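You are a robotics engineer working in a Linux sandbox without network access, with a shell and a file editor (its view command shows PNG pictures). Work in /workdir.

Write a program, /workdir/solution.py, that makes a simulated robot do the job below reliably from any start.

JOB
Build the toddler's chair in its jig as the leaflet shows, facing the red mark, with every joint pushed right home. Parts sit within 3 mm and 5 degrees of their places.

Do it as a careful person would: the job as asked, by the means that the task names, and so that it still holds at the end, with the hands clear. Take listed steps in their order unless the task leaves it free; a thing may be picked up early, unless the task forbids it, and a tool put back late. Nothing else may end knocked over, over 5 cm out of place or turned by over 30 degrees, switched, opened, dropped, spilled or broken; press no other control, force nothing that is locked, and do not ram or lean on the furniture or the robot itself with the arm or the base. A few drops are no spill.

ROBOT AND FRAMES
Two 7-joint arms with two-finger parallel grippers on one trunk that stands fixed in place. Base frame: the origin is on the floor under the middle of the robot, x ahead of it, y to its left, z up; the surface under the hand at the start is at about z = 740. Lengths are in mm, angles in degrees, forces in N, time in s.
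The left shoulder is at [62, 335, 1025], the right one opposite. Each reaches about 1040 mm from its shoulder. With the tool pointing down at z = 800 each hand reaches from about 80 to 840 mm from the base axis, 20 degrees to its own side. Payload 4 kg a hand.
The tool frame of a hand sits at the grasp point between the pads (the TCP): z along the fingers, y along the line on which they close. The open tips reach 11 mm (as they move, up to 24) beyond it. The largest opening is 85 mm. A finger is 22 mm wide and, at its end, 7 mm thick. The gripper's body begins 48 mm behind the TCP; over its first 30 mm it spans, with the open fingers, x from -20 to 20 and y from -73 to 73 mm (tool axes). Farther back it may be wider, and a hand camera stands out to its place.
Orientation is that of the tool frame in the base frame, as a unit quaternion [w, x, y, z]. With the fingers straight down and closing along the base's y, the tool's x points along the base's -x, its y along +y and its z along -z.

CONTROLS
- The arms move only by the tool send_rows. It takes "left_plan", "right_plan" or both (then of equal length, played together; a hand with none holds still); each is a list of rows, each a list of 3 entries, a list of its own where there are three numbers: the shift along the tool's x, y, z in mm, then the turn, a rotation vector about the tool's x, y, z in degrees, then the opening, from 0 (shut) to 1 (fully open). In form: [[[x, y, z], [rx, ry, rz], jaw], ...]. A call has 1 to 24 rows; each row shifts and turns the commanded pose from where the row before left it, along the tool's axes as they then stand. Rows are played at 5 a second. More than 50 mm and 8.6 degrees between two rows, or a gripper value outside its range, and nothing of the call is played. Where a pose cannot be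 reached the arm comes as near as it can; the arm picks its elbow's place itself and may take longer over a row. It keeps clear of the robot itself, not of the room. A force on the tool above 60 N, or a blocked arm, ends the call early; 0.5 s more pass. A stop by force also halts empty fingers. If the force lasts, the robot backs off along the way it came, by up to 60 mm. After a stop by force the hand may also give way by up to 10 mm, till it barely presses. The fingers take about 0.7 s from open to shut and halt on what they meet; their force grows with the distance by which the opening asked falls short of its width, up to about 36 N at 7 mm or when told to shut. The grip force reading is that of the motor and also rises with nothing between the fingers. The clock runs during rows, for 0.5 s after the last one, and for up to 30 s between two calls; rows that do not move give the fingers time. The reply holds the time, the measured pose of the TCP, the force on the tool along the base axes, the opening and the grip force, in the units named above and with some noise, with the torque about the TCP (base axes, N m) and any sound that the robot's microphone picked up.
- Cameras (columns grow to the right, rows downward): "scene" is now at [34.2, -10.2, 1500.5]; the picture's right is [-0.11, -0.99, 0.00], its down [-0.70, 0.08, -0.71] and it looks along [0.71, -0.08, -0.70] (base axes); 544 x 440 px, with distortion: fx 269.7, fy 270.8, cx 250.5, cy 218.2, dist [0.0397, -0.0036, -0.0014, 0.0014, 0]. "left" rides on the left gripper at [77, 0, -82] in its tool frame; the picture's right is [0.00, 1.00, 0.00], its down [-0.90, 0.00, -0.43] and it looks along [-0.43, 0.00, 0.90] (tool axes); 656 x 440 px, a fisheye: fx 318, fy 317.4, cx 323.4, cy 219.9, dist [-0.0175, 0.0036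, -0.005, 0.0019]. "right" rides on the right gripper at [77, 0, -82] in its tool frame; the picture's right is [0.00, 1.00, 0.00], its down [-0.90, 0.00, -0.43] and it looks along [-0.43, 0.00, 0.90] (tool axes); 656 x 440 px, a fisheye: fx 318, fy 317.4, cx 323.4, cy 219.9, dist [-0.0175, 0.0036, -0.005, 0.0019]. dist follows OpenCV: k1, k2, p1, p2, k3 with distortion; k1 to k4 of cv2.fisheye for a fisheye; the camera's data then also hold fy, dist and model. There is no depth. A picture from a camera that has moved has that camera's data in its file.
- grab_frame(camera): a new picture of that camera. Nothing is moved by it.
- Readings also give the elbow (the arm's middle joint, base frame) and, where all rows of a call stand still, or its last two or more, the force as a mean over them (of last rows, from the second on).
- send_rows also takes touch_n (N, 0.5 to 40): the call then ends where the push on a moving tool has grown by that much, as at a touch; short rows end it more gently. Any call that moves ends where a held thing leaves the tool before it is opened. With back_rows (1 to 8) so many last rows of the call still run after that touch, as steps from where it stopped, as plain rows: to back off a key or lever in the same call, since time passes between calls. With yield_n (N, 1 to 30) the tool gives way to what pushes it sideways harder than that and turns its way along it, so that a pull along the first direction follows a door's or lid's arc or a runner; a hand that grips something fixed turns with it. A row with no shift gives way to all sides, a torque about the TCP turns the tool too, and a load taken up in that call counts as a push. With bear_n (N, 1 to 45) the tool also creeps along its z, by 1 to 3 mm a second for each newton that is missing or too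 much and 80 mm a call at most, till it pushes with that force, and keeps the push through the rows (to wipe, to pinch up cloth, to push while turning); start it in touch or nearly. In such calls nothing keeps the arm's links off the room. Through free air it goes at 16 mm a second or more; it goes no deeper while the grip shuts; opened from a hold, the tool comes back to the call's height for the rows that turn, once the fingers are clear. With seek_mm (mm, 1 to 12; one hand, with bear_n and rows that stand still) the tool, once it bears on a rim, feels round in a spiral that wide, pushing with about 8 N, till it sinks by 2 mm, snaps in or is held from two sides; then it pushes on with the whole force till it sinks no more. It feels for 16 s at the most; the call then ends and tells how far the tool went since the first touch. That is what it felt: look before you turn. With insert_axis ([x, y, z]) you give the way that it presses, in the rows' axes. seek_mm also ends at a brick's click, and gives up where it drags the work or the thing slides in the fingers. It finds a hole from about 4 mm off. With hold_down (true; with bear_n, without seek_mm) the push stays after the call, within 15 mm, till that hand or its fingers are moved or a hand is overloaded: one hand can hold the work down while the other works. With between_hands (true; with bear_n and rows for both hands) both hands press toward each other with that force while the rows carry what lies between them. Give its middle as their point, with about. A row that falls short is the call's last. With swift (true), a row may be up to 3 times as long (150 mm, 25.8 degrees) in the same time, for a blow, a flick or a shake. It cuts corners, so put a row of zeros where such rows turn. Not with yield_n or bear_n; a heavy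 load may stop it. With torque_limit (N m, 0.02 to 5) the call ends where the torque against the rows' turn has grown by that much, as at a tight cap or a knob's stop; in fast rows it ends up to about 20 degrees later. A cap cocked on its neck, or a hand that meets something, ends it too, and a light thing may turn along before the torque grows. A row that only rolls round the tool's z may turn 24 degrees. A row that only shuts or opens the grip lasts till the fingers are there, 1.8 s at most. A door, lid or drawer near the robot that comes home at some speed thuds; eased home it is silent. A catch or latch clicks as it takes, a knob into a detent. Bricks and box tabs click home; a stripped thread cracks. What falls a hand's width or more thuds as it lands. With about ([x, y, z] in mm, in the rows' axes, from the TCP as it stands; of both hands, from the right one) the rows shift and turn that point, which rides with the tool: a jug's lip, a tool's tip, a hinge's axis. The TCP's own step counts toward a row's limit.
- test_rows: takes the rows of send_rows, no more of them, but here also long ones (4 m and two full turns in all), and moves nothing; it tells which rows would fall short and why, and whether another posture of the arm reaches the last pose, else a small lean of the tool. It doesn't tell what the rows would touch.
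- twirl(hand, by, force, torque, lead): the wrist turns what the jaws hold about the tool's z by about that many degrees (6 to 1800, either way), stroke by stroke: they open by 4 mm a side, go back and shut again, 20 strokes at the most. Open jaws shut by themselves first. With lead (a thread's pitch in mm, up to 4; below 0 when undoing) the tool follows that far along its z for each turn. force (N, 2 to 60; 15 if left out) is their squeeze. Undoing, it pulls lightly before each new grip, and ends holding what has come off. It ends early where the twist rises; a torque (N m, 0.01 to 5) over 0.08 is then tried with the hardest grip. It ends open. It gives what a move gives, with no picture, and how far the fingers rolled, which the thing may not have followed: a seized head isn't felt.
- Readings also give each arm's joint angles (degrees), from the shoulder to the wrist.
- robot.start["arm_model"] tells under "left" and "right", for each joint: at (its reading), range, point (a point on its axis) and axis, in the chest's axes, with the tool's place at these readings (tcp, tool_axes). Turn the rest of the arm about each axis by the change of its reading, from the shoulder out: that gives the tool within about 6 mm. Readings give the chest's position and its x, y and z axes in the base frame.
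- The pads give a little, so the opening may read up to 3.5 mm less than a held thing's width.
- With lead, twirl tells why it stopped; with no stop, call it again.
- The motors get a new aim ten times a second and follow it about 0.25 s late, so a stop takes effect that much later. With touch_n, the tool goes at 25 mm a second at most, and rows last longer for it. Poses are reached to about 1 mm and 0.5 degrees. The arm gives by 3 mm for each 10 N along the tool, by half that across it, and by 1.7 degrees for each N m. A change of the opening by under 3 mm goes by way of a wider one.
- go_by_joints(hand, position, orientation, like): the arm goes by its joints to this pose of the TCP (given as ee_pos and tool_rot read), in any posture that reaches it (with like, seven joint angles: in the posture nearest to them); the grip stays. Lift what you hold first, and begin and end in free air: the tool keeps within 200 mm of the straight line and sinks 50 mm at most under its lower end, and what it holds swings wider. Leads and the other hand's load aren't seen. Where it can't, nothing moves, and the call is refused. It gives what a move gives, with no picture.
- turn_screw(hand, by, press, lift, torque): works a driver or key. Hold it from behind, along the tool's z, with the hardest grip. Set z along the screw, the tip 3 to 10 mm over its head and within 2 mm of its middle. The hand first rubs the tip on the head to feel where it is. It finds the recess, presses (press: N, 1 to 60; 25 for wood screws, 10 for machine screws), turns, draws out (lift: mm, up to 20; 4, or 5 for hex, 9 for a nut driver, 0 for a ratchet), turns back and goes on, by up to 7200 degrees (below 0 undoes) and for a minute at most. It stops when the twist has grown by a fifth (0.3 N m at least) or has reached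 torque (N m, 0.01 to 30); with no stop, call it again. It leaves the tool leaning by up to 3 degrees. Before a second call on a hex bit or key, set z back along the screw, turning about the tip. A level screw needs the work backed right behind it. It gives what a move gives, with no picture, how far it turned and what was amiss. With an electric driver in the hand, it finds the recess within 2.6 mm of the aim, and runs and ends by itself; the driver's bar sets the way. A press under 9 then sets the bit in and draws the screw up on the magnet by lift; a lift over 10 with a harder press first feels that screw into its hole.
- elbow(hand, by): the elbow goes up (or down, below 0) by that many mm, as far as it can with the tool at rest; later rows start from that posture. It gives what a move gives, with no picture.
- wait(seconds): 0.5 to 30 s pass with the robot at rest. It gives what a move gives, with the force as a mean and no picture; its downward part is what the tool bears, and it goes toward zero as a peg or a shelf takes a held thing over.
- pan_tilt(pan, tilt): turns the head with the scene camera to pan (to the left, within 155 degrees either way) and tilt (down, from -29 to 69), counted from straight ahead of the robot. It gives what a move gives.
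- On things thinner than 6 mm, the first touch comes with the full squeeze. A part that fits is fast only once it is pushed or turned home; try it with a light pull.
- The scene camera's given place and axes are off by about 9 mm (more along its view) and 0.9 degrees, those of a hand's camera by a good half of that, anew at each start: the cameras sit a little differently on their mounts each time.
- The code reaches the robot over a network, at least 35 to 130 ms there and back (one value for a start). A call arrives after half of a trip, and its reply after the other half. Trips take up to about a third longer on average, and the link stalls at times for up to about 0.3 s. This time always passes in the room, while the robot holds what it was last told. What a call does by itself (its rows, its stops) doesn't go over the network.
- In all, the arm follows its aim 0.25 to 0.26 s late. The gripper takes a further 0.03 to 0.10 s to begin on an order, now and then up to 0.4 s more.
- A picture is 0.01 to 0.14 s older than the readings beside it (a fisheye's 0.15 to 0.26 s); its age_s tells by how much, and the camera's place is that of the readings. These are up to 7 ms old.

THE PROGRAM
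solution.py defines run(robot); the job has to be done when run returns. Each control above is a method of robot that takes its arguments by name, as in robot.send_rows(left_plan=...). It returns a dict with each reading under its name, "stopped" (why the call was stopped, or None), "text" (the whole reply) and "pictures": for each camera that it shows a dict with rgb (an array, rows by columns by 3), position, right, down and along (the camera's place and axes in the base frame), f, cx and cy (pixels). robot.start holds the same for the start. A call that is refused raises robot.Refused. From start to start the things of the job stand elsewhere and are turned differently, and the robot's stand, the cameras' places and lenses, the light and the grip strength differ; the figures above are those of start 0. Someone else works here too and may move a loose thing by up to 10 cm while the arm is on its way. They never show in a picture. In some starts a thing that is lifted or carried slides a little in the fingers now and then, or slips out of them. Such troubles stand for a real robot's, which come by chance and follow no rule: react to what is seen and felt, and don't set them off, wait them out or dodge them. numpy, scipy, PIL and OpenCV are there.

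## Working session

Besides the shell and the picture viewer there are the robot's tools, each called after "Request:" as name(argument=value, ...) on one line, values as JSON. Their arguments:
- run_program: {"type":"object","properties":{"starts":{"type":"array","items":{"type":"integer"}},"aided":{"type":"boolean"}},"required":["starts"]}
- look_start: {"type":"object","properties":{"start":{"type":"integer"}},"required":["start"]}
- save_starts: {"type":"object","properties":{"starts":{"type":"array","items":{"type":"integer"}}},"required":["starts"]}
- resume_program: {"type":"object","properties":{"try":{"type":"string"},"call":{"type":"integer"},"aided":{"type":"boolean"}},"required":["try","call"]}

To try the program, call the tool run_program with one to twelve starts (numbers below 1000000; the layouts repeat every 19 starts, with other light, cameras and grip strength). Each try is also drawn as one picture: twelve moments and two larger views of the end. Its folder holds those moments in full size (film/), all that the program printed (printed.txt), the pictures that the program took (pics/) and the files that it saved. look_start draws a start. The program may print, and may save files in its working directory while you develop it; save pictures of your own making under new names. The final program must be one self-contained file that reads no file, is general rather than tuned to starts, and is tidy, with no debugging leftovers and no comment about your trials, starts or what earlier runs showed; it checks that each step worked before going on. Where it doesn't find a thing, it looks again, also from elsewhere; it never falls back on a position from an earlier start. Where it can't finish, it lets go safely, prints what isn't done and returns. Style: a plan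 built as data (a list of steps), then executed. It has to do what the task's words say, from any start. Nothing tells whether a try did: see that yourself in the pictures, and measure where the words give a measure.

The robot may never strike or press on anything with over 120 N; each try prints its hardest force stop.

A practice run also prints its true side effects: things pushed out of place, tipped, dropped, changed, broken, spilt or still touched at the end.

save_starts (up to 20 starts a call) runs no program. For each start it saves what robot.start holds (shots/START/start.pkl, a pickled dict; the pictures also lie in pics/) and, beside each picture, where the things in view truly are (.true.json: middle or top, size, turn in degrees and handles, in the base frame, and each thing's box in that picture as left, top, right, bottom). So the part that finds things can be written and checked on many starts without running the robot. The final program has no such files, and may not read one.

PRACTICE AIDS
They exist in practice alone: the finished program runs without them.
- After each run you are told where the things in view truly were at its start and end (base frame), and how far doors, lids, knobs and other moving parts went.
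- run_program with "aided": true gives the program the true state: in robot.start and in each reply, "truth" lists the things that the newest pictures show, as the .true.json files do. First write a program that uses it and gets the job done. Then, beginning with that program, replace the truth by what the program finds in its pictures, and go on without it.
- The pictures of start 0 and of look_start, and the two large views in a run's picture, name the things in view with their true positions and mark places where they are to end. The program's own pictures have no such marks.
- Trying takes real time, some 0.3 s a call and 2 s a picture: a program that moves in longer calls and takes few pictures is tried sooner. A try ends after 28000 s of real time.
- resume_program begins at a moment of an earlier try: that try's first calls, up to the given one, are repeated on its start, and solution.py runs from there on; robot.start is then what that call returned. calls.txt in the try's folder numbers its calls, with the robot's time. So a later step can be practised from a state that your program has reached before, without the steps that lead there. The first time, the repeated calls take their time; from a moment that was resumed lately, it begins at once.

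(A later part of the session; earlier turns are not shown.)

```bash
cd /workdir && cat src/i_look.py src/k_plan.py src/e_reach.py src/b_parts.py
```

```text
# ---------------------------------------------------------------------------- looking round

# Views over the table: how far beyond the jig, how far to the hand's side of it, and the slant.
SURVEY = {"left": [(-90, 330, 0), (210, 330, -10), (290, 100, -20)],
          "right": [(-140, 0, 5), (-130, 330, 0), (100, 460, 0), (290, 380, -15), (290, 100, -15), (0, 170, 0)]}
# Close views of the jig: how far before its middle, distance, heading and slant.
CLOSE_VIEWS = [(40, 250, 270, 35), (0, 260, 180, 0), (40, 230, 90, 25)]


def look_from(hand, tools):
    """A list with the view from the first of these tool poses that the hand can safely get to."""
    if not hand.other.load:
        hand.other.park()
    if hand.opening < 75:
        hand.park()
    for stance in filter(None, map(hand.stance, tools)):
        if hand.gap_at(stance.joints) > 15:
            with contextlib.suppress(Refused):
                hand.travel(stance)
                return [hand.look()]
    return []


def look_down(hand, x, y, slant=0.0, z=TABLE_Z + 20):
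    """A list with a view of a spot from above, as near to that slant as reach and room allow."""
    tries = itertools.product((0, 50, 100), (380, 450, 320, 520), (0, -15, -30))
    return look_from(hand, (looking_at([x, y - np.sign(y) * inward, z], distance, 180, slant + more)
                            for inward, distance, more in tries))


def slanted_looks(target, headings, slants=(45, 30)):
    """Tool poses whose camera looks at a spot toward one of the headings, either way up."""
    for slant, distance, heading, over in itertools.product(slants, (300, 370, 440), headings, (180, 0)):
        yield looking_at(target, distance, heading + over, -slant if over else slant)


def look_across(hand, target):
    """A list with a view of a spot from the side."""
    bearing = heading_of(target - shoulder_of(hand.side))
    return look_from(hand, slanted_looks(target, [bearing - hand.side * by for by in (30, 60, 0)]))


def look_at_face(hand, body, yaw):
    """A list with a view of one side of a leg or a post, at the height of its slots or its groove."""
    pose = body.pose @ turn(z=yaw)
    spot = apply(pose, [np.mean(MOUTHS[body.kind][0][:2], 0)])
    tools = slanted_looks(spot[0], heading_of(-pose[:3, 0]) + np.array([0, -30, 30, -55, 55]), (45, 32, 22))
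    return look_from(hand, (tool for tool in tools
                            if not any(other.hides((tool @ CAMERA)[:3, 3], spot)[0] for other in hand.room.bodies)))


def look_over_table(room, centre):
    return [view for hand in room.hands[::-1] for beyond, aside, slant in SURVEY[hand.name]
            for view in look_down(hand, centre[0] + beyond, centre[1] + hand.side * aside, slant)]


def look_round(room, height):
    """Views of the chair from both sides, aimed at that height over the jig."""
    return [view for hand in room.hands for view in look_across(hand, room.jig.middle + height * UP)]


def survey(room):
    """Finds the jig, calibrates the hand cameras on it, and finds the kit."""
    unseen = Shape([box((300, 1200), 800, (TABLE_Z, TABLE_Z + 220))], 500)
    room.bodies = [Body("unseen", unseen, np.eye(4))]
    views = [hand.view_of(room.robot.start["pictures"][hand.name]) for hand in room.hands]
    jig = find_jig(views) or find_jig(look_over_table(room, (550, 0)))
    if jig is None:
        raise Trouble("the jig is nowhere to be seen")
    for offset in ((0, 0), (60, 50)):
        views += look_over_table(room, jig.middle[:2] + offset)
        jig = calibrate(jig, views)
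        kit = find_kit(views, jig)
        if len(kit) > sum(count for _, count, _ in KIT):
            break
    room.bodies = [jig, find_wall(views, jig), *kit]
    for hand in room.hands:
        for before, distance, heading, slant in CLOSE_VIEWS:
            spot, heading = jig.middle - [before, 0, 0], hand.side * heading
            views += look_from(hand, [looking_at(spot, distance + more, heading, slant) for more in (0, 40, 80)])
    jig.pose = calibrate(jig, views).pose
    for body in kit:
        body.pose = fit(body, views, [2, 2, 0, 0, 0, 2], room.besides(body)).pose
    room.jig, room.views = jig, views
    room.loose = [body for body in kit if body.kind in HOLDS]
    room.holders = [body.at(body.pose) for body in kit if body.kind in ("post", "peg")]
    room.rack = next((body for body in kit if body.kind == "rack"), None)
    room.rack_home = room.rack and room.rack.pose
    note('survey', len(views), len(kit), jig.pose[:3, 3], [h.mount.error for h in room.hands], round(agreement(jig, views)[0], 2))


def still_there(body, views, others, least=0.35):
    """False if the views show that a body is not at or very near its known place."""
    share, amount = agreement(body, views, others)
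    if share > least or amount < 60:
        return True
    return agreement(fit(body, views, [1.5, 1.5, 0.3, 3, 3, 1], others, (3, 2, 2)), views, others)[0] > least + 0.15


def which_way_round(hand, body, others):
    """The body or a lookalike of it; where the views at hand leave that open, its sides are looked at."""
    views = [view for view in hand.room.views if agreement(body, [view], others)[0] > 0.45]
    for looker, yaw in itertools.product((hand, hand.other), (0, 90, 180, 270)):
        if abs((body.pose @ turn(z=yaw))[2, 0]) < 0.8 and in_doubt(body, views, others):
            more = look_at_face(looker, body, yaw)
            note('DOUBT', body.kind, yaw, len(more))
            views += more
            hand.room.views += more
    return identify(body, views, others, 0.4)


def review(hand, body):
    """Measures a part anew before it is gripped; if it or a neighbour has gone, that counts as lost."""
    room, view, others = hand.room, hand.look(), hand.room.besides(body)
    level = abs(body.pose[2, :3]).max() > 0.9999
    seen = fit(body, [view], [3, 3, 0, 0, 0, 3] if level else [1, 1, 0.2, 0.2, 0.2, 1], others)
    note('seen', off(seen.pose, body.pose), np.round(agreement(seen, [view], others), 2).tolist())
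    if norm(seen.middle - body.middle) < 8:
        body.pose = seen.pose
    for other in room.loose:
        if norm(other.middle - body.middle) < 230 and not still_there(other, [view], room.besides(other)):
            note('NOT THERE', other.kind, other.middle, agreement(other, [view], room.besides(other)))
            room.lose(other)
    if not room.lost and len(lookalikes(body)) > 1:
        room.views.append(view)
        seen = which_way_round(hand, body, others)
        if seen.kind == body.kind:
            body.pose = seen.pose


def follow(room, holder, views, offset=(0, 0, 0)):
    """Moves the rack or the stand, with its parts, to where the views show it, anywhere on the way to offset."""
    group = room.group_of(holder)
    others, whole = room.besides(*group), joined(group)
    guesses = [whole.at(shift(*guess)) for guess in np.linspace(offset, 0, int(norm(offset) / 20 + 1.9))]
    options = [whole] + [settle(guess, views, [12, 15, 0, 0, 0, 12], others, tries=800) for guess in guesses]
    options = [fit(option, views, [2, 2, 0, 0, 0, 2], others) for option in options]
    seen = max(options, key=lambda option: evidence(option, views, others))
    note('rack', holder.kind, off(seen.pose @ holder.pose, shift(*offset) @ holder.pose), np.round(agreement(seen, views, others), 2).tolist(), round(evidence(seen, views, others)), round(evidence(whole, views, others)))
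    moved = holder is room.rack or max(offset_of(seen.pose @ holder.pose, holder.pose)) > 3
    if moved and evidence(seen, views, others) > 25:
        for body in group if holder is room.rack else group + room.holders:
            body.pose = seen.pose @ body.pose


def recover(room, views):
    """Finds in the views the lost parts, and any loose or lately built part that something has moved."""
    latest = list(room.built.values())[-4:]
    doubted = [body for body in room.loose if not still_there(body, views, room.besides(body))]
    doubted += [body for body in latest if not still_there(body, views, room.besides(body), 0.25)]
    known, jostled = room.besides(*doubted), []
    for body in itertools.chain(room.lost + doubted, jostled):
        if body not in room.lost: note('NOT THERE', body.kind, body.middle, np.round(agreement(body, views, known), 2).tolist())
        if body in doubted and still_there(body, views, known) and not clashes(body, known):
            known.append(body)
        elif seen := (find_in_stand(body, room.holders, views, known)
                      or find_stray(body, views, known, room.vain_searches * (body in room.lost))):
            note('FOUND', seen.kind, seen.middle, seen.middle - body.middle, 'lean', round(lean_of(seen.pose)), np.round(agreement(seen, views, known), 2).tolist(), truth_off(seen))
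            jostled += [other for other in clashes(seen, known) if other not in jostled]
            known = [other for other in known if other not in jostled] + [seen]
            room.remove(body)
            room.lay(seen)
        elif body in room.built.values():
            known.append(body)
        else:
            room.lose(body)
    room.views = views


def search(room):
    """Looks for the lost parts round where they last were, and then over the whole table."""
    x, y, _ = room.lost[0].middle + [60 * room.vain_searches, 0, 0]
    note('== search', room.lost[0].kind, room.lost[0].middle, state=state_of(room))
    hand = room.hands[int(y > room.jig.middle[1])]
    views = [view for beyond, aside, slant in ((-40, 0, -25), (0, 130, 0), (40, 0, 15), (0, -130, 0))
             for view in look_down(hand, x + beyond, y + aside, slant)]
    for holder in (body for body in room.bodies if body.kind in ("rack", "stand")):
        follow(room, holder, views)
    recover(room, views)
    if room.lost:
        views = views + look_over_table(room, room.jig.middle + 50 * room.vain_searches) + look_round(room, 0)
        recover(room, views)
    room.vain_searches = (room.vain_searches + 1) * bool(room.lost)
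    if room.lost:
        raise Stuck(f"a {room.lost[0].kind} is nowhere to be seen")


# ---------------------------------------------------------------------------- the plan

Chore = collections.namedtuple("Chore", "name action")

BACK, FRONT, LEFT, RIGHT = HALF_PITCH, -HALF_PITCH, HALF_PITCH, -HALF_PITCH
POST_FOOT = SEAT - TENON
SLAT_FEET = {name: GROOVE_FOOT + i * SLAT_HEIGHT for i, name in enumerate(("lowest", "middle", "highest"))}
# A step is given up after so many attempts; one that ends stuck counts as several.
MOST_ATTEMPTS, STUCK_ATTEMPTS = 40, 7


def at(x, y, z, heading):
    return shift(x, y, z) @ turn(z=heading)


PLAN = [
    Chore("finding the kit", lambda room: start(room)),
    Step("back left leg", "leg", at(BACK, LEFT, 0, 180), SOCKET),
    Step("back right leg", "leg", at(BACK, RIGHT, 0, 90), SOCKET),
    Step("front left leg", "leg", at(FRONT, LEFT, 0, 270), SOCKET),
    Step("front right leg", "leg", at(FRONT, RIGHT, 0, 0), SOCKET),
    Step("back rail", "plain rail", at(BACK, 0, RAIL_FOOT, 90), RAIL_HEIGHT),
    Step("front rail", "plain rail", at(FRONT, 0, RAIL_FOOT, 90), RAIL_HEIGHT),
    Step("left rail", "pinned rail", at(0, LEFT, RAIL_FOOT, 0), RAIL_HEIGHT),
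    Step("right rail", "pinned rail", at(0, RIGHT, RAIL_FOOT, 0), RAIL_HEIGHT),
    Step("rear middle board", "board", at(PIN_AT, 0, LEG_HEIGHT, 90), BOARD_HEIGHT, 11),
    Step("front middle board", "board", at(-PIN_AT, 0, LEG_HEIGHT, 90), BOARD_HEIGHT, 11),
    Step("back board", "board", at(BACK, 0, LEG_HEIGHT, 90), BOARD_HEIGHT, 15, BOARD_PLAY),
    Step("front board", "board", at(FRONT, 0, LEG_HEIGHT, 90), BOARD_HEIGHT, 15, BOARD_PLAY),
    Step("left peg", "peg", at(FRONT, LEFT, RAIL_FOOT, 0), SEAT - RAIL_FOOT, 30),
    Step("right peg", "peg", at(FRONT, RIGHT, RAIL_FOOT, 0), SEAT - RAIL_FOOT, 30),
    Step("left post", "post", at(BACK, LEFT, POST_FOOT, 270), TENON),
    Step("right post", "post", at(BACK, RIGHT, POST_FOOT, 90), TENON),
    *(Step(f"{name} slat", "slat", at(BACK, 0, POST_FOOT + foot, 90), POST_HEIGHT - foot,
           min(POST_SHOULDER - foot - 20, 78)) for name, foot in SLAT_FEET.items()),
    Step("top rail", "top rail", at(BACK, 0, POST_FOOT + POST_SHOULDER, 90),
         POST_HEIGHT - POST_SHOULDER, 11),
    Chore("putting the rack back", put_rack_back),
    Chore("looking the chair over", check_chair),
]


def parts_of_plan(room):
    return [step.in_jig(room.jig) for step in PLAN if isinstance(step, Step)]


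def still_to_do(room):
    return [step for step in PLAN if step.name not in room.built and step.name not in room.done]


def work_on(room, step):
    """Clears up after what went wrong before, or else does the step."""
    empty_hands(room)
    if room.lost:
        search(room)
        take_stock(room)
    elif isinstance(step, Chore):
        step.action(room)
        room.done.add(step.name)
    else:
        carry_out(room, step.in_jig(room.jig))


def withdraw(room):
    """Lets go of everything and takes both hands clear."""
    with contextlib.suppress(Trouble):
        empty_hands(room)
    for hand in room.hands:
        with contextlib.suppress(Trouble):
            if hand.load:
                ease_down(hand)
            hand.park()


def run(robot):
    """Works on the first step that is not done, till all are or one has failed too often."""
    room, attempts = Room(robot), collections.Counter()
    while (steps := still_to_do(room)) and attempts[steps[0]] < MOST_ATTEMPTS:
        attempts[steps[0]] += 1
        try:
            work_on(room, steps[0])
        except Trouble as trouble:
            note(f"TROUBLE {steps[0].name}: {trouble}", room.readings.get('heard') or '')
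            if isinstance(trouble, Stuck):
                attempts[steps[0]] += STUCK_ATTEMPTS
            if isinstance(trouble, Slipped):
                room.lose(dropped(trouble.body, room.bodies, 600))
    withdraw(room)
    print(f"Not done: {', '.join(step.name for step in steps)}." if steps else "The chair is built.")
# ---------------------------------------------------------------------------- reach and room

SIDE = {"left": 1, "right": -1}
UPPER_ARM, FOREARM, WRIST_TO_TCP = 420.8, 314.3, 309.5
JOINT_LIMITS = np.array([165, 120, 165, 140, 168, 113, 166])
TRUNK_RADIUS = 175.0
DOWN = turn(y=180)


def shoulder_of(side):
    return np.array([60.0, 330.0 * side, 1024.8])


def joints_for(side, tool, swivel=0.0):
    """Joint angles for a tool pose with the elbow swung out by swivel; None if out of range."""
    wrist = tool[:3, 3] - WRIST_TO_TCP * tool[:3, 2] - shoulder_of(side)
    span = norm(wrist)
    if not 280 < span < UPPER_ARM + FOREARM - 4:
        return None
    ahead = wrist / span
    above = unit(UP - ahead * ahead[2])
    outward = side * unit(np.array([-ahead[1], ahead[0], 0.0]))
    along = (UPPER_ARM ** 2 + span ** 2 - FOREARM ** 2) / (2 * span)
    swung = above * np.cos(np.radians(swivel)) + outward * np.sin(np.radians(swivel))
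    elbow = ahead * along + swung * np.sqrt(UPPER_ARM ** 2 - along ** 2)
    angles, axes = [], np.eye(3)
    for link in (elbow, wrist - elbow, tool[:3, 2]):
        x, y, z = link @ axes
        bend = -1 if not angles and x < 0 else 1
        angles += [np.degrees(np.arctan2(bend * y, bend * x)), bend * np.degrees(np.arctan2(np.hypot(x, y), z))]
        axes = axes @ (turn(z=angles[-2]) @ turn(y=angles[-1]))[:3, :3]
    x, y, _ = -tool[:3, 0] @ axes
    joints = np.array(angles + [np.degrees(np.arctan2(y, x))]) * [-side, 1, side, 1, side, 1, side]
    return joints if (abs(joints) < JOINT_LIMITS).all() and joints[5] > 14 else None


def arm_at(side, joints):
    """The tool pose and points along the arm's links at these joint angles."""
    q = joints * np.array([-side, 1, side, 1, side, 1, side])
    pose, points = shift(*shoulder_of(side)), []
    for i, (length, bare) in enumerate(((UPPER_ARM, 1), (FOREARM, 1), (WRIST_TO_TCP, 0.4))):
        pose = pose @ turn(z=q[2 * i]) @ turn(y=q[2 * i + 1])
        points.append(apply(pose, np.outer(np.linspace(0, bare * length, 8), UP)))
        pose = pose @ shift(z=length)
    return pose @ turn(z=q[6] + 180), np.vstack(points)


@functools.cache
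def hand_shape(opening):
    """Fingers, housing and cameras in the tool frame."""
    ring = [(41 * np.cos(a), 41 * np.sin(a)) for a in np.radians(np.arange(22.5, 360, 45))]
    housing = [prism(ring, -210, -95), box((-58, -30), 18, (-126, -80)),
               box((62, 96), 18, (-120, -80)), box((30, 70), 8, (-128, -100)),
               box((35, 78), 47, (-178, -126))]
    return Shape(finger_pieces(opening) + housing, 8)


@functools.cache
def probes_of(shape):
    return np.vstack([shape.corners, shape.edge_points, shape.skin[::2]])


@functools.lru_cache(256)
def bounds_of(shape, pose_bytes):
    corners = apply(np.frombuffer(pose_bytes).reshape(4, 4), shape.corners)
    return corners.min(0), corners.max(0)


def gap_to(points, bodies, most=40.0):
    """The least distance from the points to the bodies, up to most."""
    columns = np.ascontiguousarray(points.T)
    low, high = columns.min(1), columns.max(1)
    bounds = np.reshape([bounds_of(body.shape, body.pose.tobytes()) for body in bodies], (-1, 2, 3))
    apart = np.maximum(bounds[:, 0] - high, low - bounds[:, 1]).max(1)
    for body, bound in zip(bodies, apart):
        if bound < max(most, 0):
            shape, back = body.shape, inverse(body.pose)
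            local = back[:3, :3] @ columns + back[:3, 3:]
            near = np.maximum(shape.low[:, None] - local, local - shape.high[:, None]).max(0) < most
            if near.any():
                most = min(most, float(shape.distance(local[:, near].T).min()))
    return most


def looking_at(target, distance, heading, slant):
    """The tool pose whose camera looks at target toward heading, slant off the vertical."""
    return shift(*target) @ turn(z=heading) @ turn(y=-slant) @ DOWN @ shift(z=-distance) @ inverse(CAMERA)


# ---------------------------------------------------------------------------- the kit

TABLE_Z = 740.0
PLATE, SOCKET = 18.0, 14.0
HALF_PITCH = 95.0
PIN_AT = HALF_PITCH / 3
LEG_HEIGHT, RAIL_HEIGHT, BOARD_HEIGHT, PEG_HEIGHT, SLAT_HEIGHT = 130.0, 34.0, 16.0, 54.0, 38.7
STAND_HEIGHT = 52.0
TENON, GROOVE_FOOT, POST_SHOULDER, POST_HEIGHT = 46.0, 64.0, 181.0, 197.0
RAIL_FOOT, SEAT = LEG_HEIGHT - RAIL_HEIGHT, LEG_HEIGHT + BOARD_HEIGHT


def pin(low, high, foot=0.0):
    """A square pin with a tapered top, and a tapered foot of the given length."""
    return np.vstack([box(6, 6, (low + foot, high - 4)), box(4, 4, (low, high))])


def frame(outer, inner, z):
    """The four sides of a square ring."""
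    return (both_ends(box((inner, outer), outer, z))
            + [box(inner, (inner, outer), z), box(inner, (-outer, -inner), z)])


def leg_pieces():
    """Dovetail slots open toward +x and +y round a square mortise."""
    floor = LEG_HEIGHT - RAIL_HEIGHT
    outlines = [[(-19, -19), (19, -19), (19, -7), (-19, -7)],
                [(9.4, -7), (19, -7), (19, -4.7)],
                [(9.4, 7), (19, 4.7), (19, 19), (9.4, 19)],
                [(6.7, -7), (9.4, -7), (9.4, 9.4), (6.7, 9.4)],
                [(7, 7), (19, 7), (19, 19), (7, 19)]]
    outlines += [[(y, x) for x, y in outline] for outline in outlines[:4]]
    return [box(19, 19, (0, floor))] + [prism(outline, floor, LEG_HEIGHT) for outline in outlines]


def rail_pieces():
    tail = np.vstack([prism([(75.6, -3.9), (75.6, 3.9), (85, -6.2), (85, 6.2)], 4, RAIL_HEIGHT - 4),
                      prism([(75.6, -2), (75.6, 2), (83, -3.8), (83, 3.8)], 0, RAIL_HEIGHT)])
    return [box(75.6, 9, (0, RAIL_HEIGHT))] + both_ends(tail)


def board_pieces():
    z = (0, BOARD_HEIGHT)
    hole = (HALF_PITCH - 7, HALF_PITCH + 7)
    return ([box(120, (7, 28), z), box(120, (-28, -7), z), box(hole[0], 8, z)]
            + both_ends(box((hole[1], 120), 8, z)))


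def post_pieces():
    """The groove opens toward +x."""
    z = (TENON, POST_SHOULDER)
    return [pin(0, TENON + 5, foot=3), pin(POST_SHOULDER, POST_HEIGHT),
            box((-14, 6), 14, z), box(14, (4.6, 14), z), box(14, (-14, -4.6), z),
            box(14, 14, (TENON, GROOVE_FOOT))]


def slat_pieces():
    low, high = SLAT_HEIGHT / 2 - 12, SLAT_HEIGHT / 2 + 12
    end = plank([(51, low), (72, 0), (85.5, 0), (88, 2.5), (88, SLAT_HEIGHT - 2.5),
                 (85.5, SLAT_HEIGHT), (72, SLAT_HEIGHT), (51, high)], 4)
    return [box(51, 4, (low, high))] + both_ends(end)


def top_rail_pieces():
    crown = [(0, 52), (29, 50.5), (54, 47), (86.5, 32), (86.5, 0)]
    end = [(86.5, 0), (119.5, 0), (119.5, 26.5), (117.9, 30.4), (114, 32), (86.5, 32)]
    return [plank(crown + [(-x, z) for x, z in crown], 12)] + both_ends(plank(end, 12))


def rack_pieces():
    """Two walls with three slots each, on a base."""
    teeth = [box((71, 87), y, (8, 24)) for y in ((-62, -48.5), (-39.5, -4.5), (4.5, 39.5), (48.5, 62))]
    return [box(87, 62, (0, 8))] + [piece for tooth in teeth for piece in both_ends(tooth)]


def jig_pieces():
    """The red mark lies toward -x."""
    socket = frame(31.6, 19.6, (PLATE, PLATE + SOCKET))
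    corners = box(HALF_PITCH, HALF_PITCH, 0)[::2]
    return [box(134.6, 134.6, (0, PLATE))] + [side + corner for corner in corners for side in socket]


SHAPES = {
    "leg": Shape(leg_pieces()),
    "plain rail": Shape(rail_pieces()),
    "pinned rail": Shape(rail_pieces() + both_ends(pin(RAIL_HEIGHT, 50) + [PIN_AT, 0, 0])),
    "board": Shape(board_pieces()),
    "peg": Shape([pin(0, PEG_HEIGHT, foot=3)], 1.5, rounding=2.5),
    "post": Shape(post_pieces()),
    "slat": Shape(slat_pieces()),
    "top rail": Shape(top_rail_pieces(), rounding=1.5),
    "jig": Shape(jig_pieces(), 5, rounding=0),
    "stand": Shape([box(122, 27.5, (0, STAND_HEIGHT))], 5),
    "rack": Shape(rack_pieces(), 4),
    "leaflet": Shape([apply(shift(z=1.4) @ turn(y=25), box((0, 2), 210, (0, 297)))], 6),
    "wall": Shape([box(1000, (-200, 0), (0, 2000))], 500),
}

SQUARE = ("leg", "post", "peg")

# The kit as it is laid out: each kind, its number, and the height of its foot over the table.
KIT = [("stand", 1, 0), ("post", 2, 6), ("leg", 4, 0), ("slat", 3, 8), ("pinned rail", 2, 0),
       ("plain rail", 2, 0), ("top rail", 1, 0), ("board", 4, 0), ("peg", 2, 26), ("leaflet", 1, 0)]

# The heights over its foot at which an upright thing's outline shows best from above.
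OUTLINE_LEVELS = {"stand": [52], "post": [181, 140], "leg": [130], "slat": [30], "pinned rail": [34],
                  "plain rail": [34], "top rail": [32], "board": [16], "peg": [52], "leaflet": [4]}

# The middle lines of the mouths of a slot and of a groove, and whether they always look dark.
MOUTHS = {"leg": [((19.3, 0, 102), (19.3, 0, 126), True), ((11, 0, 130.3), (17, 0, 130.3), False)],
          "post": [((14.3, 0, 72), (14.3, 0, 172), True)]}


def part(kind, pose):
    return Body(kind, SHAPES[kind], pose)
```

```bash
cd /workdir && cat src/f_hand.py
```

```text
# ---------------------------------------------------------------------------- moving

CREEP = 0.44  # mm in each row for each newton that a bearing tool lacks


class Trouble(Exception):
    """A step went wrong in a way that a new look and a new plan may mend."""


class Stuck(Trouble):
    """A step went wrong in a way that is likely to come again."""


class Refused(Trouble):
    """The robot did not take a call."""


class Misheld(Trouble):
    """The held part has slid so far in the fingers that the hand cannot set it in."""


class Slipped(Trouble):
    """The held part has left the fingers; body is where it last was."""

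    def __init__(self, body):
        super().__init__(f"the {body.kind} slipped out of the fingers")
        self.body = body


@dataclass(eq=False)
class Stance:
    """A tool pose with the joint angles that reach it."""
    tool: np.ndarray
    joints: np.ndarray


@dataclass(eq=False)
class Grasp:
    """The tool's pose in the frame of a part, and the part's width there."""
    pose: np.ndarray
    width: float
    cost: float = 0.0


class Room:
    """What is known to be where, and the robot's latest readings."""

    def __init__(self, robot):
        self.robot, self.readings = robot, robot.start
        self.jig, self.rack, self.rack_home, self.views = None, None, None, []
        self.bodies, self.loose, self.lost, self.holders = [], [], [], []
        self.built, self.done, self.stops, self.misses = {}, set(), [], []
        self.vain_searches = self.bumps = 0
        self.hands = [Hand(self, name) for name in ("right", "left")]

    def call(self, control, **arguments):
        try:
            reply = getattr(self.robot, control)(**arguments)
        except self.robot.Refused as refusal:
            raise Refused(f"{control} was refused: {refusal}") from None
        if "time_s" in reply:
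            self.readings = reply
        return reply

    def besides(self, *bodies):
        return [body for body in self.bodies if body not in bodies]

    def group_of(self, holder):
        """The rack or the stand, and the parts that stand in it, the farthest first."""
        held = [body for body in self.loose if body is not holder and lean_of(body.pose) < 8
                and holder.distance(apply(body.pose, box(0.7 * body.shape.high[0], 0, 0))).min() < 3]
        return [holder, *sorted(held, key=lambda body: -body.middle[0])]

    def remove(self, body):
        self.bodies, self.loose, self.lost = ([other for other in bodies if other is not body]
                                              for bodies in (self.bodies, self.loose, self.lost))
        self.built = {name: other for name, other in self.built.items() if other is not body}

    def lay(self, body):
        self.bodies.append(body)
        self.loose.append(body)

    def lose(self, body):
        self.remove(body)
        self.lost.append(body)

    def gap(self, points, bodies, most=40.0):
        return gap_to(points, bodies, min(most, points[:, 2].min() - TABLE_Z))


class Hand:
    """One arm with its gripper and camera. load is the held part, placed in the tool frame."""

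    def __init__(self, room, name):
        self.room, self.name, self.side = room, name, SIDE[name]
        self.mount = Mount()
        self.rest = np.array([-20.0 * (self.side > 0), -10, 0, 105, 0, 85, 0])
        self.aim, self.jaw, self.load = self.tool, self.opening / 85, None

    def reading(self, what):
        return np.array(self.room.readings[f"{self.name}_{what}"], float)

    @property
    def tool(self):
        pose = shift(*self.reading("ee_pos"))
        pose[:3, :3] = Rotation.from_quat(np.roll(self.reading("tool_rot"), -1)).as_matrix()
        return pose

    @property
    def joints(self):
        return self.reading("joint angles")

    @property
    def opening(self):
        return float(np.clip(self.reading("opening"), 0, 85))

    @property
    def held(self):
        return self.load.at(self.tool @ self.load.pose)

    @held.setter
    def held(self, body):
        self.load = body.at(inverse(self.tool) @ body.pose)

    @property
    def grasp(self):
        return Grasp(inverse(self.load.pose), self.opening)

    @property
    def other(self):
        return next(hand for hand in self.room.hands if hand is not self)

    def stance(self, tool):
        """A stance for the tool pose with the elbow as high as may be; None if out of reach."""
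        if norm(tool[:3, 3] - WRIST_TO_TCP * tool[:3, 2] - shoulder_of(self.side)) < UPPER_ARM + FOREARM:
            for swivel in (0, -20, 20, -40):
                joints = joints_for(self.side, tool, swivel)
                if joints is not None:
                    return Stance(tool, joints)
        return None

    def arm_gap(self, joints, bodies, other_joints):
        """How far the arm's links stay from the bodies, the table, the trunk and the other arm."""
        (tool, links), (other_tool, others) = arm_at(self.side, joints), arm_at(-self.side, other_joints)
        palms = [apply(pose, [[0, 0, -110], [0, 0, -50]]) for pose in (tool, other_tool)]
        girth = np.r_[np.full(len(links), 55), 110, 80]
        apart = norm(np.vstack([links, palms[0]])[:, None] - np.vstack([others, palms[1]]), axis=2)
        return min(self.room.gap(links, bodies, 120) - 60, norm(links[:, :2], axis=1).min() - TRUNK_RADIUS,
                   (apart - girth - girth[:, None]).min())

    def probes(self):
        points = probes_of(hand_shape(round(self.opening)))
        return np.vstack([points, apply(self.load.pose, probes_of(self.load.shape))]) if self.load else points

    def gap_at(self, joints):
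        """How far the arm, the hand and its load stay from everything else at these joint angles."""
        room, points = self.room, apply(arm_at(self.side, joints)[0], self.probes())
        bodies = room.bodies + ([self.other.held] if self.other.load else [])
        return min(room.gap(points, bodies), max(gap_to(points, room.lost), 3),
                   self.arm_gap(joints, bodies, self.other.joints))

    def _move(self, control, **arguments):
        """Makes a call that moves this hand and tells whether it ended at a touch."""
        stopped = self.room.call(control, **arguments)["stopped"]
        if stopped:
            self.aim = self.tool
        if self.load and (self.opening < 3 or "left the tool" in (stopped or "")):
            fallen, self.load = self.held, None
            raise Slipped(fallen)
        if stopped and "touch_n" not in arguments:
            if "left the tool" in stopped:
                raise Trouble(stopped)
            self.room.bumps += 1
            raise Stuck(stopped)
        return bool(stopped)

    def rows(self, rows, **options):
        return self._move("send_rows", **{f"{self.name}_plan": rows}, **options)

    def line(self, goal, step=25.0, **options):
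        """Moves the tool straight to goal; tells whether a touch ended the move."""
        start = self.aim
        way, twist = goal[:3, 3] - start[:3, 3], turn_of(inverse(start) @ goal)
        count = int(min(24, max(norm(way) / step, norm(twist) / 4) + 1))
        rows = [[(way @ (start @ turn(*twist * i / count))[:3, :3] / count).tolist(),
                 (twist / count).tolist(), self.jaw] for i in range(count)]
        touched = self.rows(rows, **options)
        share = (self.tool[:3, 3] - start[:3, 3]) @ way / (way @ way + 1e-6) if touched else 1.0
        self.aim = shift(*way * share) @ start @ turn(*twist * np.clip(share, 0, 1))
        return touched

    def stay(self, count, **options):
        self.rows([[[0, 0, 0], [0, 0, 0], self.jaw]] * count, **options)

    def grip(self, opening):
        """Sets the fingers to an opening in mm; zero grips as hard as they can."""
        if abs(self.jaw - opening / 85) > 0.01:
            self.jaw = opening / 85
            self.stay(2)

    def bear(self, force, count):
        """Creeps straight down for that many rows, pushing with that force at the most; returns the way made."""
        start = self.tool
        self.stay(count, bear_n=float(force), insert_axis=(-start[2, :3]).tolist())
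        self.aim = shift(z=self.tool[2, 3] - self.aim[2, 3]) @ self.aim
        return start[2, 3] - self.tool[2, 3]

    def sink(self, z, force):
        """Lets the tool creep down to height z, which is steadier than a move by rows; False if it is held up."""
        idle = 0
        while idle < 5 and (way := self.tool[2, 3] - z) > 0.8:
            count = int(min(np.ceil(min(way, 60) / (CREEP * force)), 24))
            gone = self.bear(np.clip(way / (CREEP * count), 1, force), count)
            idle = idle + count if gone < 0.4 else 0
        if idle:
            self.bear(1, 5)
        return not idle

    def swing(self, stance):
        """Goes to a stance along a straight line in the joint angles."""
        quaternion = np.roll(Rotation.from_matrix(stance.tool[:3, :3]).as_quat(), 1)
        self._move("go_by_joints", hand=self.name, position=stance.tool[:3, 3].tolist(),
                   orientation=quaternion.tolist(), like=stance.joints.tolist())
        self.aim = stance.tool

    def travel(self, goal):
        """Goes to a stance; after a refusal or a bump, by another way than the shortest."""
        for refusals in range(4):
            routes = list(itertools.islice(Router(self).routes(goal), 3 * (refusals + self.room.bumps) + 1))
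            if not routes:
                break
            with contextlib.suppress(Refused):
                for stance in routes[-1]:
                    self.swing(stance)
                return
        raise Refused(f"the {self.name} arm has no clear way")

    def park(self):
        """Takes the arm up and back, out of the other's way, and opens the fingers if they are empty."""
        joints = np.r_[self.rest[:6], np.clip(self.joints[6], -150, 150)]
        if abs(joints - self.joints).max() > 12:
            self.travel(Stance(arm_at(self.side, joints)[0], joints))
        if not self.load:
            self.grip(85)

    def view_of(self, picture):
        view = View(picture, self.mount, self.tool, self.opening)
        if self.other.load:
            view.blockers.append(Body("hand", hand_shape(round(self.other.opening)), self.other.tool))
        return view

    def look(self):
        """A picture taken after the arm has come to rest."""
        self.room.call("wait", seconds=0.5)
        return self.view_of(self.room.call("grab_frame", camera=self.name)["pictures"][self.name])


class Router:
    """Finds ways for an arm, as lists of joint angles, that keep clear of everything known."""

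    def __init__(self, hand):
        self.hand, self.probes, self.gap = hand, hand.probes(), functools.cache(hand.gap_at)

    def tool(self, joints):
        return arm_at(self.hand.side, joints)[0]

    def clear(self, start, end, slope):
        """Whether the gap grows by slope per mm of way from both ends, till it is ample."""
        ends = [apply(self.tool(joints), self.probes) for joints in (start, end)]
        length = max(norm(ends[1] - ends[0], axis=1).max(), 2 * abs(np.subtract(end, start)).max())
        shares = np.linspace(0, 1, int(length / 12) + 3)[1:-1]
        at_start, at_end = (min(0.7 * self.gap(joints), self.gap(joints)) - 1 for joints in (start, end))
        needs = np.minimum(at_start + slope * length * shares, at_end + slope * length * (1 - shares))
        needs = np.maximum(needs, np.minimum(length * (0.5 - abs(shares - 0.5)) - 50, 2))
        return all(self.gap(tuple(start + share * np.subtract(end, start))) > min(need, 25)
                   for share, need in zip(shares, needs))

    def raised(self, joints, height):
        """The joint angles with the tool that much higher: straight up if it can, else from the shoulder."""
        stance = self.hand.stance(shift(z=height) @ self.tool(joints))
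        if stance and abs(stance.joints - joints).max() < 60:
            return stance.joints
        return np.clip(joints + height / 10 * np.array([0, -1, 0, 0.5, 0, 0.5, 0]), -JOINT_LIMITS, JOINT_LIMITS)

    def arcs(self, start, end):
        """The straight way, and ever higher ones."""
        marks = start, (start + end) / 2, end
        floors = [self.tool(joints)[2, 3] for joints in marks]
        options = [[]] + [[self.raised(joints, by)] for by in (40, 90) for joints in (start, end)]
        for level in max(floors[::2]) + np.array([5, 50, 110, 180, 260]):
            a, b, c = (self.raised(joints, max(0, level - floor)) for joints, floor in zip(marks, floors))
            options += [[a], [c], [b], [a, c], [a, b, c]]
        for slope, stops in itertools.product((0.15, 0.03), options):
            path = [tuple(joints) for joints in (start, *stops, end)]
            if all(self.gap(joints) > 8 for joints in path[1:-1]):
                if all(self.clear(*stretch, slope) for stretch in zip(path, path[1:])):
                    yield stops

    def detours(self, start, end):
        """Ways found by random steps from both ends."""
        chance, ends = np.random.default_rng(2), (start, end)
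        trees = [[[tuple(end)]] for end in ends]
        for i in range(600):
            own, other = trees[i % 2], trees[1 - i % 2]
            path = own[chance.integers(len(own))][:3]
            step = chance.normal([0, -4, 0, 0, 0, 0, 0], [8, 6, 3, 8, 8, 10, 12]) * chance.uniform(0.2, 1.6)
            joints = tuple(path[-1] + step + chance.uniform(0, 0.6) ** 2 * (ends[1 - i % 2] - path[-1]))
            bent = (np.abs(joints) < JOINT_LIMITS).all() and min(joints[3], joints[5]) > 14
            over_table = not self.hand.load or self.tool(joints)[0, 3] > min(self.tool(end)[0, 3] for end in ends) - 20
            if bent and over_table and self.gap(joints) > 8 and self.clear(path[-1], joints, 0.03):
                own.append(path + [joints])
                for rest in other[:1] + other[:0:-1][:4]:
                    if self.clear(joints, rest[-1], 0.03):
                        stops = (path + [joints] + rest[::-1])[1:-1]
                        yield np.array(stops[::-1] if i % 2 else stops)

    def stages(self, start, end):
        """The robot bends a swing to keep a load from tilting; short stages hold it to the way that was checked."""
        ups = [self.tool(start + share * (end - start))[2, :3] for share in np.linspace(0, 1, 5)]
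        tilt = np.degrees(norm(ups - unit(np.linspace(ups[0], ups[-1], 5)), axis=1).max())
        return np.linspace(start, end, int(np.sqrt(tilt / 3.5)) + 2 if self.hand.load else 2)[1:]

    def routes(self, goal):
        """Lists of stances that lead to goal, the best first."""
        ends = self.hand.joints, goal.joints
        for stops in itertools.chain(self.arcs(*ends), self.detours(*ends)):
            path = [ends[0], *stops, ends[1]]
            stops = [joints for start, end in zip(path, path[1:]) for joints in self.stages(start, end)]
            yield [Stance(self.tool(joints), joints) for joints in stops[:-1]] + [goal]
```

```bash
cd /workdir && cat dev/ed.py dev/mk.py dev/t56.py dev/t57.py dev/t52.py; cat dev/show.sh; ls runs | tail -8
```

```text
def sub(f,*pairs):
    p='/workdir/src/'+[x for x in __import__('os').listdir('/workdir/src') if x.startswith(f+'_')][0] if len(f)==1 else f
    s=open(p).read()
    for a,b in zip(pairs[::2],pairs[1::2]):
        assert s.count(a)==1,(f,s.count(a),a)
        s=s.replace(a,b)
    open(p,'w').write(s)

def cut(f,a,b,new):
    """replaces from marker a up to (not including) marker b"""
    p='/workdir/src/'+[x for x in __import__('os').listdir('/workdir/src') if x.startswith(f+'_')][0]
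    s=open(p).read(); assert s.count(a)==1,(f,s.count(a),a); i=s.index(a); j=s.index(b,i+1) if b else len(s)
    open(p,'w').write(s[:i]+new+s[j:])
"""mk.py [run_dir step_name_or_index] builds a dev solution.py"""
import sys,glob,pickle
s=''.join(open(f).read() for f in sorted(glob.glob('/workdir/src/[a-y]_*.py')))
res=None
if len(sys.argv)>1:
    N=[(c,k['state']) for c,k in pickle.load(open(sys.argv[1]+'/notes.pkl','rb')) if 'state' in k]
    c,res=[x for x in N if x[0]<=int(sys.argv[2])][-1]; print('state of call',c)
open('/workdir/solution.py','w').write(s+open('/workdir/dev/rec.py').read()+f'\nTORTURE={__import__("os").environ.get("TORTURE",0)}\nPASS={__import__("os").environ.get("PASS",0)}\nHOOKS={__import__("os").environ.get("HOOKS","")!r}\nRESUME={res!r}\n')
exec(open('dev/h.py').read())
d='runs/037_start60'; L,V,N=load(d); room,steps=room_at(L,N,52); H=notes_of(d,'held'); PL=notes_of(d,'placed')
b=min([b for b in room.loose if b.kind=='post'],key=lambda b:b.middle[0]); K=room.besides(b); I=[]; ks=[k for k in V if 40<=k<=104]
for k in ks:
    x=b if k<80 else part('post',H[90][2]) if k<95 else part('post',PL[104][1])
    print(k,[(np.round(o.pose[:3,0]).astype(int).tolist(),round(shade(o,[V[k]],K),1),round(evidence(o,[V[k]],K)/150,1)) for o in lookalikes(x)],round(agreement(x,[V[k]],K)[0],2))
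    px=V[k].project(apply(x.pose,x.shape.corners)); lo=np.maximum(px.min(0)-12,0).astype(int); hi=(px.max(0)+12).astype(int); im=V[k].rgb[lo[1]:hi[1],lo[0]:hi[0]]; s=min(380/im.shape[1],300/im.shape[0]); I.append(cv2.resize(im,None,fx=s,fy=s,interpolation=cv2.INTER_CUBIC))
mont(I,4,labels=ks)
exec(open('dev/h.py').read())
R=[]
def dips(body,view,others):
    start,end,_=MOUTHS['post'][0]
    rows = apply(body.pose,np.linspace(start, end, 9)[:, None] + np.outer([-10.5,-8, -2.5, 0, 2.5,8, 10.5], [0, 1, 0]))
    rows = rows[view.sees(rows.reshape(-1, 3), [body, *others]).reshape(-1, 7).all(1)]
    if len(rows) > 2:
        pixels, normal = view.draw(rows, unit(rows[-1, 0] - rows[0, 0])); tone = sample(view.tone, pixels)[..., 0]
        size = min(abs((pixels[0, 6] - pixels[0, 0]) @ normal[0, 3]), 1.5 * norm(pixels[-1, 3] - pixels[0, 3]))
        return [size,*np.median(tone,0)]
for d in sorted(glob.glob('runs/03[136]_*')+glob.glob('runs/029*'))[int(sys.argv[1])::2]:
    L,V,N=load(d); lines=open(d+'/notes.txt').read().split('\n')
    cs=[N[0][0]]+[int(ln[1:ln.index(']')]) for ln in lines if 'FOUND post' in ln]
    for i,c in enumerate(cs):
        room,steps=room_at(L,N,c)
        ks=[k for k in V if k<=c][-(4 if i else 17):]+[k for k in V if c<k<c+22][:4*(i>0)]
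        for b in room.loose:
            if b.kind=='post' and (i==0 or lean_of(b.pose)>30):
                K=room.besides(b); vs=[V[k] for k in ks if agreement(b,[V[k]],K)[0]>0.4]; b=identify(b,vs,K)
                for v in vs:
                    for j,o in enumerate(lookalikes(b)):
                        if r:=dips(o,v,K): R.append([j==0,i>0,*r])
np.save(f'tmp/dips{sys.argv[1]}.npy',R)
exec(open('dev/h.py').read())
def note(*a,**k): pass
def shifted(room,b,d):
    """slat slid along its slot by d, tilted as it would lie"""
    a=abs(d); tilt,dz=(0,0) if a<16 else (2.6,-4.4) if a<125 else (2.8,-4)
    b.pose=b.pose@shift(d,0,dz)@turn(y=tilt*np.sign(d))
def simulate(room,steps,first_name):
    out=[]; names=[s.name for s in steps]
    for st in steps[names.index(first_name):]:
        for i in range(6):
            k=Planner(room).carry(st,[b for b in room.loose if b.kind==st.kind])
            if not k: return out+['STUCK '+st.name]
            if k.body is room.rack:
                move=k.step.place@inverse(room.rack.pose); out.append(f'{k.step.name}{norm(move[:3,3]):.0f}')
                for b in room.group_of(room.rack): b.pose=move@b.pose
            elif k.step.name in (st.name,OFFER):
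                out.append('offer' if k.step.name==OFFER else f'{k.hand.name[0]}{k.put.tool[2,3]-(k.step.place@k.grasp.pose)[2,3]:.0f}'+'~'*any(k.skew))
                k.body.pose=st.place; room.loose.remove(k.body); room.built[st.name]=k.body; break
            else: out.append(k.step.name.upper()); k.body.pose=k.step.place
        else: return out+['LOOP '+st.name]
    offset=room.rack_home[:3,3]-room.rack.pose[:3,3]
    if norm(offset)>25: out.append('back' if Planner(room).shove_rack(offset) else 'NOBACK')
    return out
if __name__=='__main__':
  for n in (range(int(sys.argv[1]),int(sys.argv[2])) if len(sys.argv)==3 else map(int,sys.argv[1:])):
    s=n%19; g=np.random.default_rng(n); room,steps=fake_room(s); room.rack=[b for b in room.bodies if b.kind=='rack'][0]; room.rack_home=room.rack.pose
    build_to(room,steps,'lowest slat'); i=d=0; t=time.time()
    while n>=19:
        i,d=g.integers(3),g.choice([-1,1])*g.uniform(25,100); b=room.group_of(room.rack)[1+i]; p=b.pose; shifted(room,b,d)
        if gap_to(apply(b.pose,probes_of(b.shape)),room.besides(b,room.rack))>4: break
        b.pose=p
    print(n,s,np.round(room.jig.middle[:2]),np.round(room.rack.middle[:2]),i,round(d),*simulate(room,steps,'lowest slat'),round(time.time()-t),'s',flush=True)
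awk -v a=$2 -v b=$3 '{n=substr($1,2,length($1)-2)+0} n>=a&&n<=b' /workdir/runs/$1/notes.txt | grep -v "\] rack\|\] seen" | sed 's/np.float64//g; s/  */ /g; s/\(\.[0-9][0-9]\)[0-9]*/\1/g' | cut -c1-${4:-135}; echo
035_start63
036_start60
036_start61
036_start64
036_start65
036_start70
036_start71
037_start60
```

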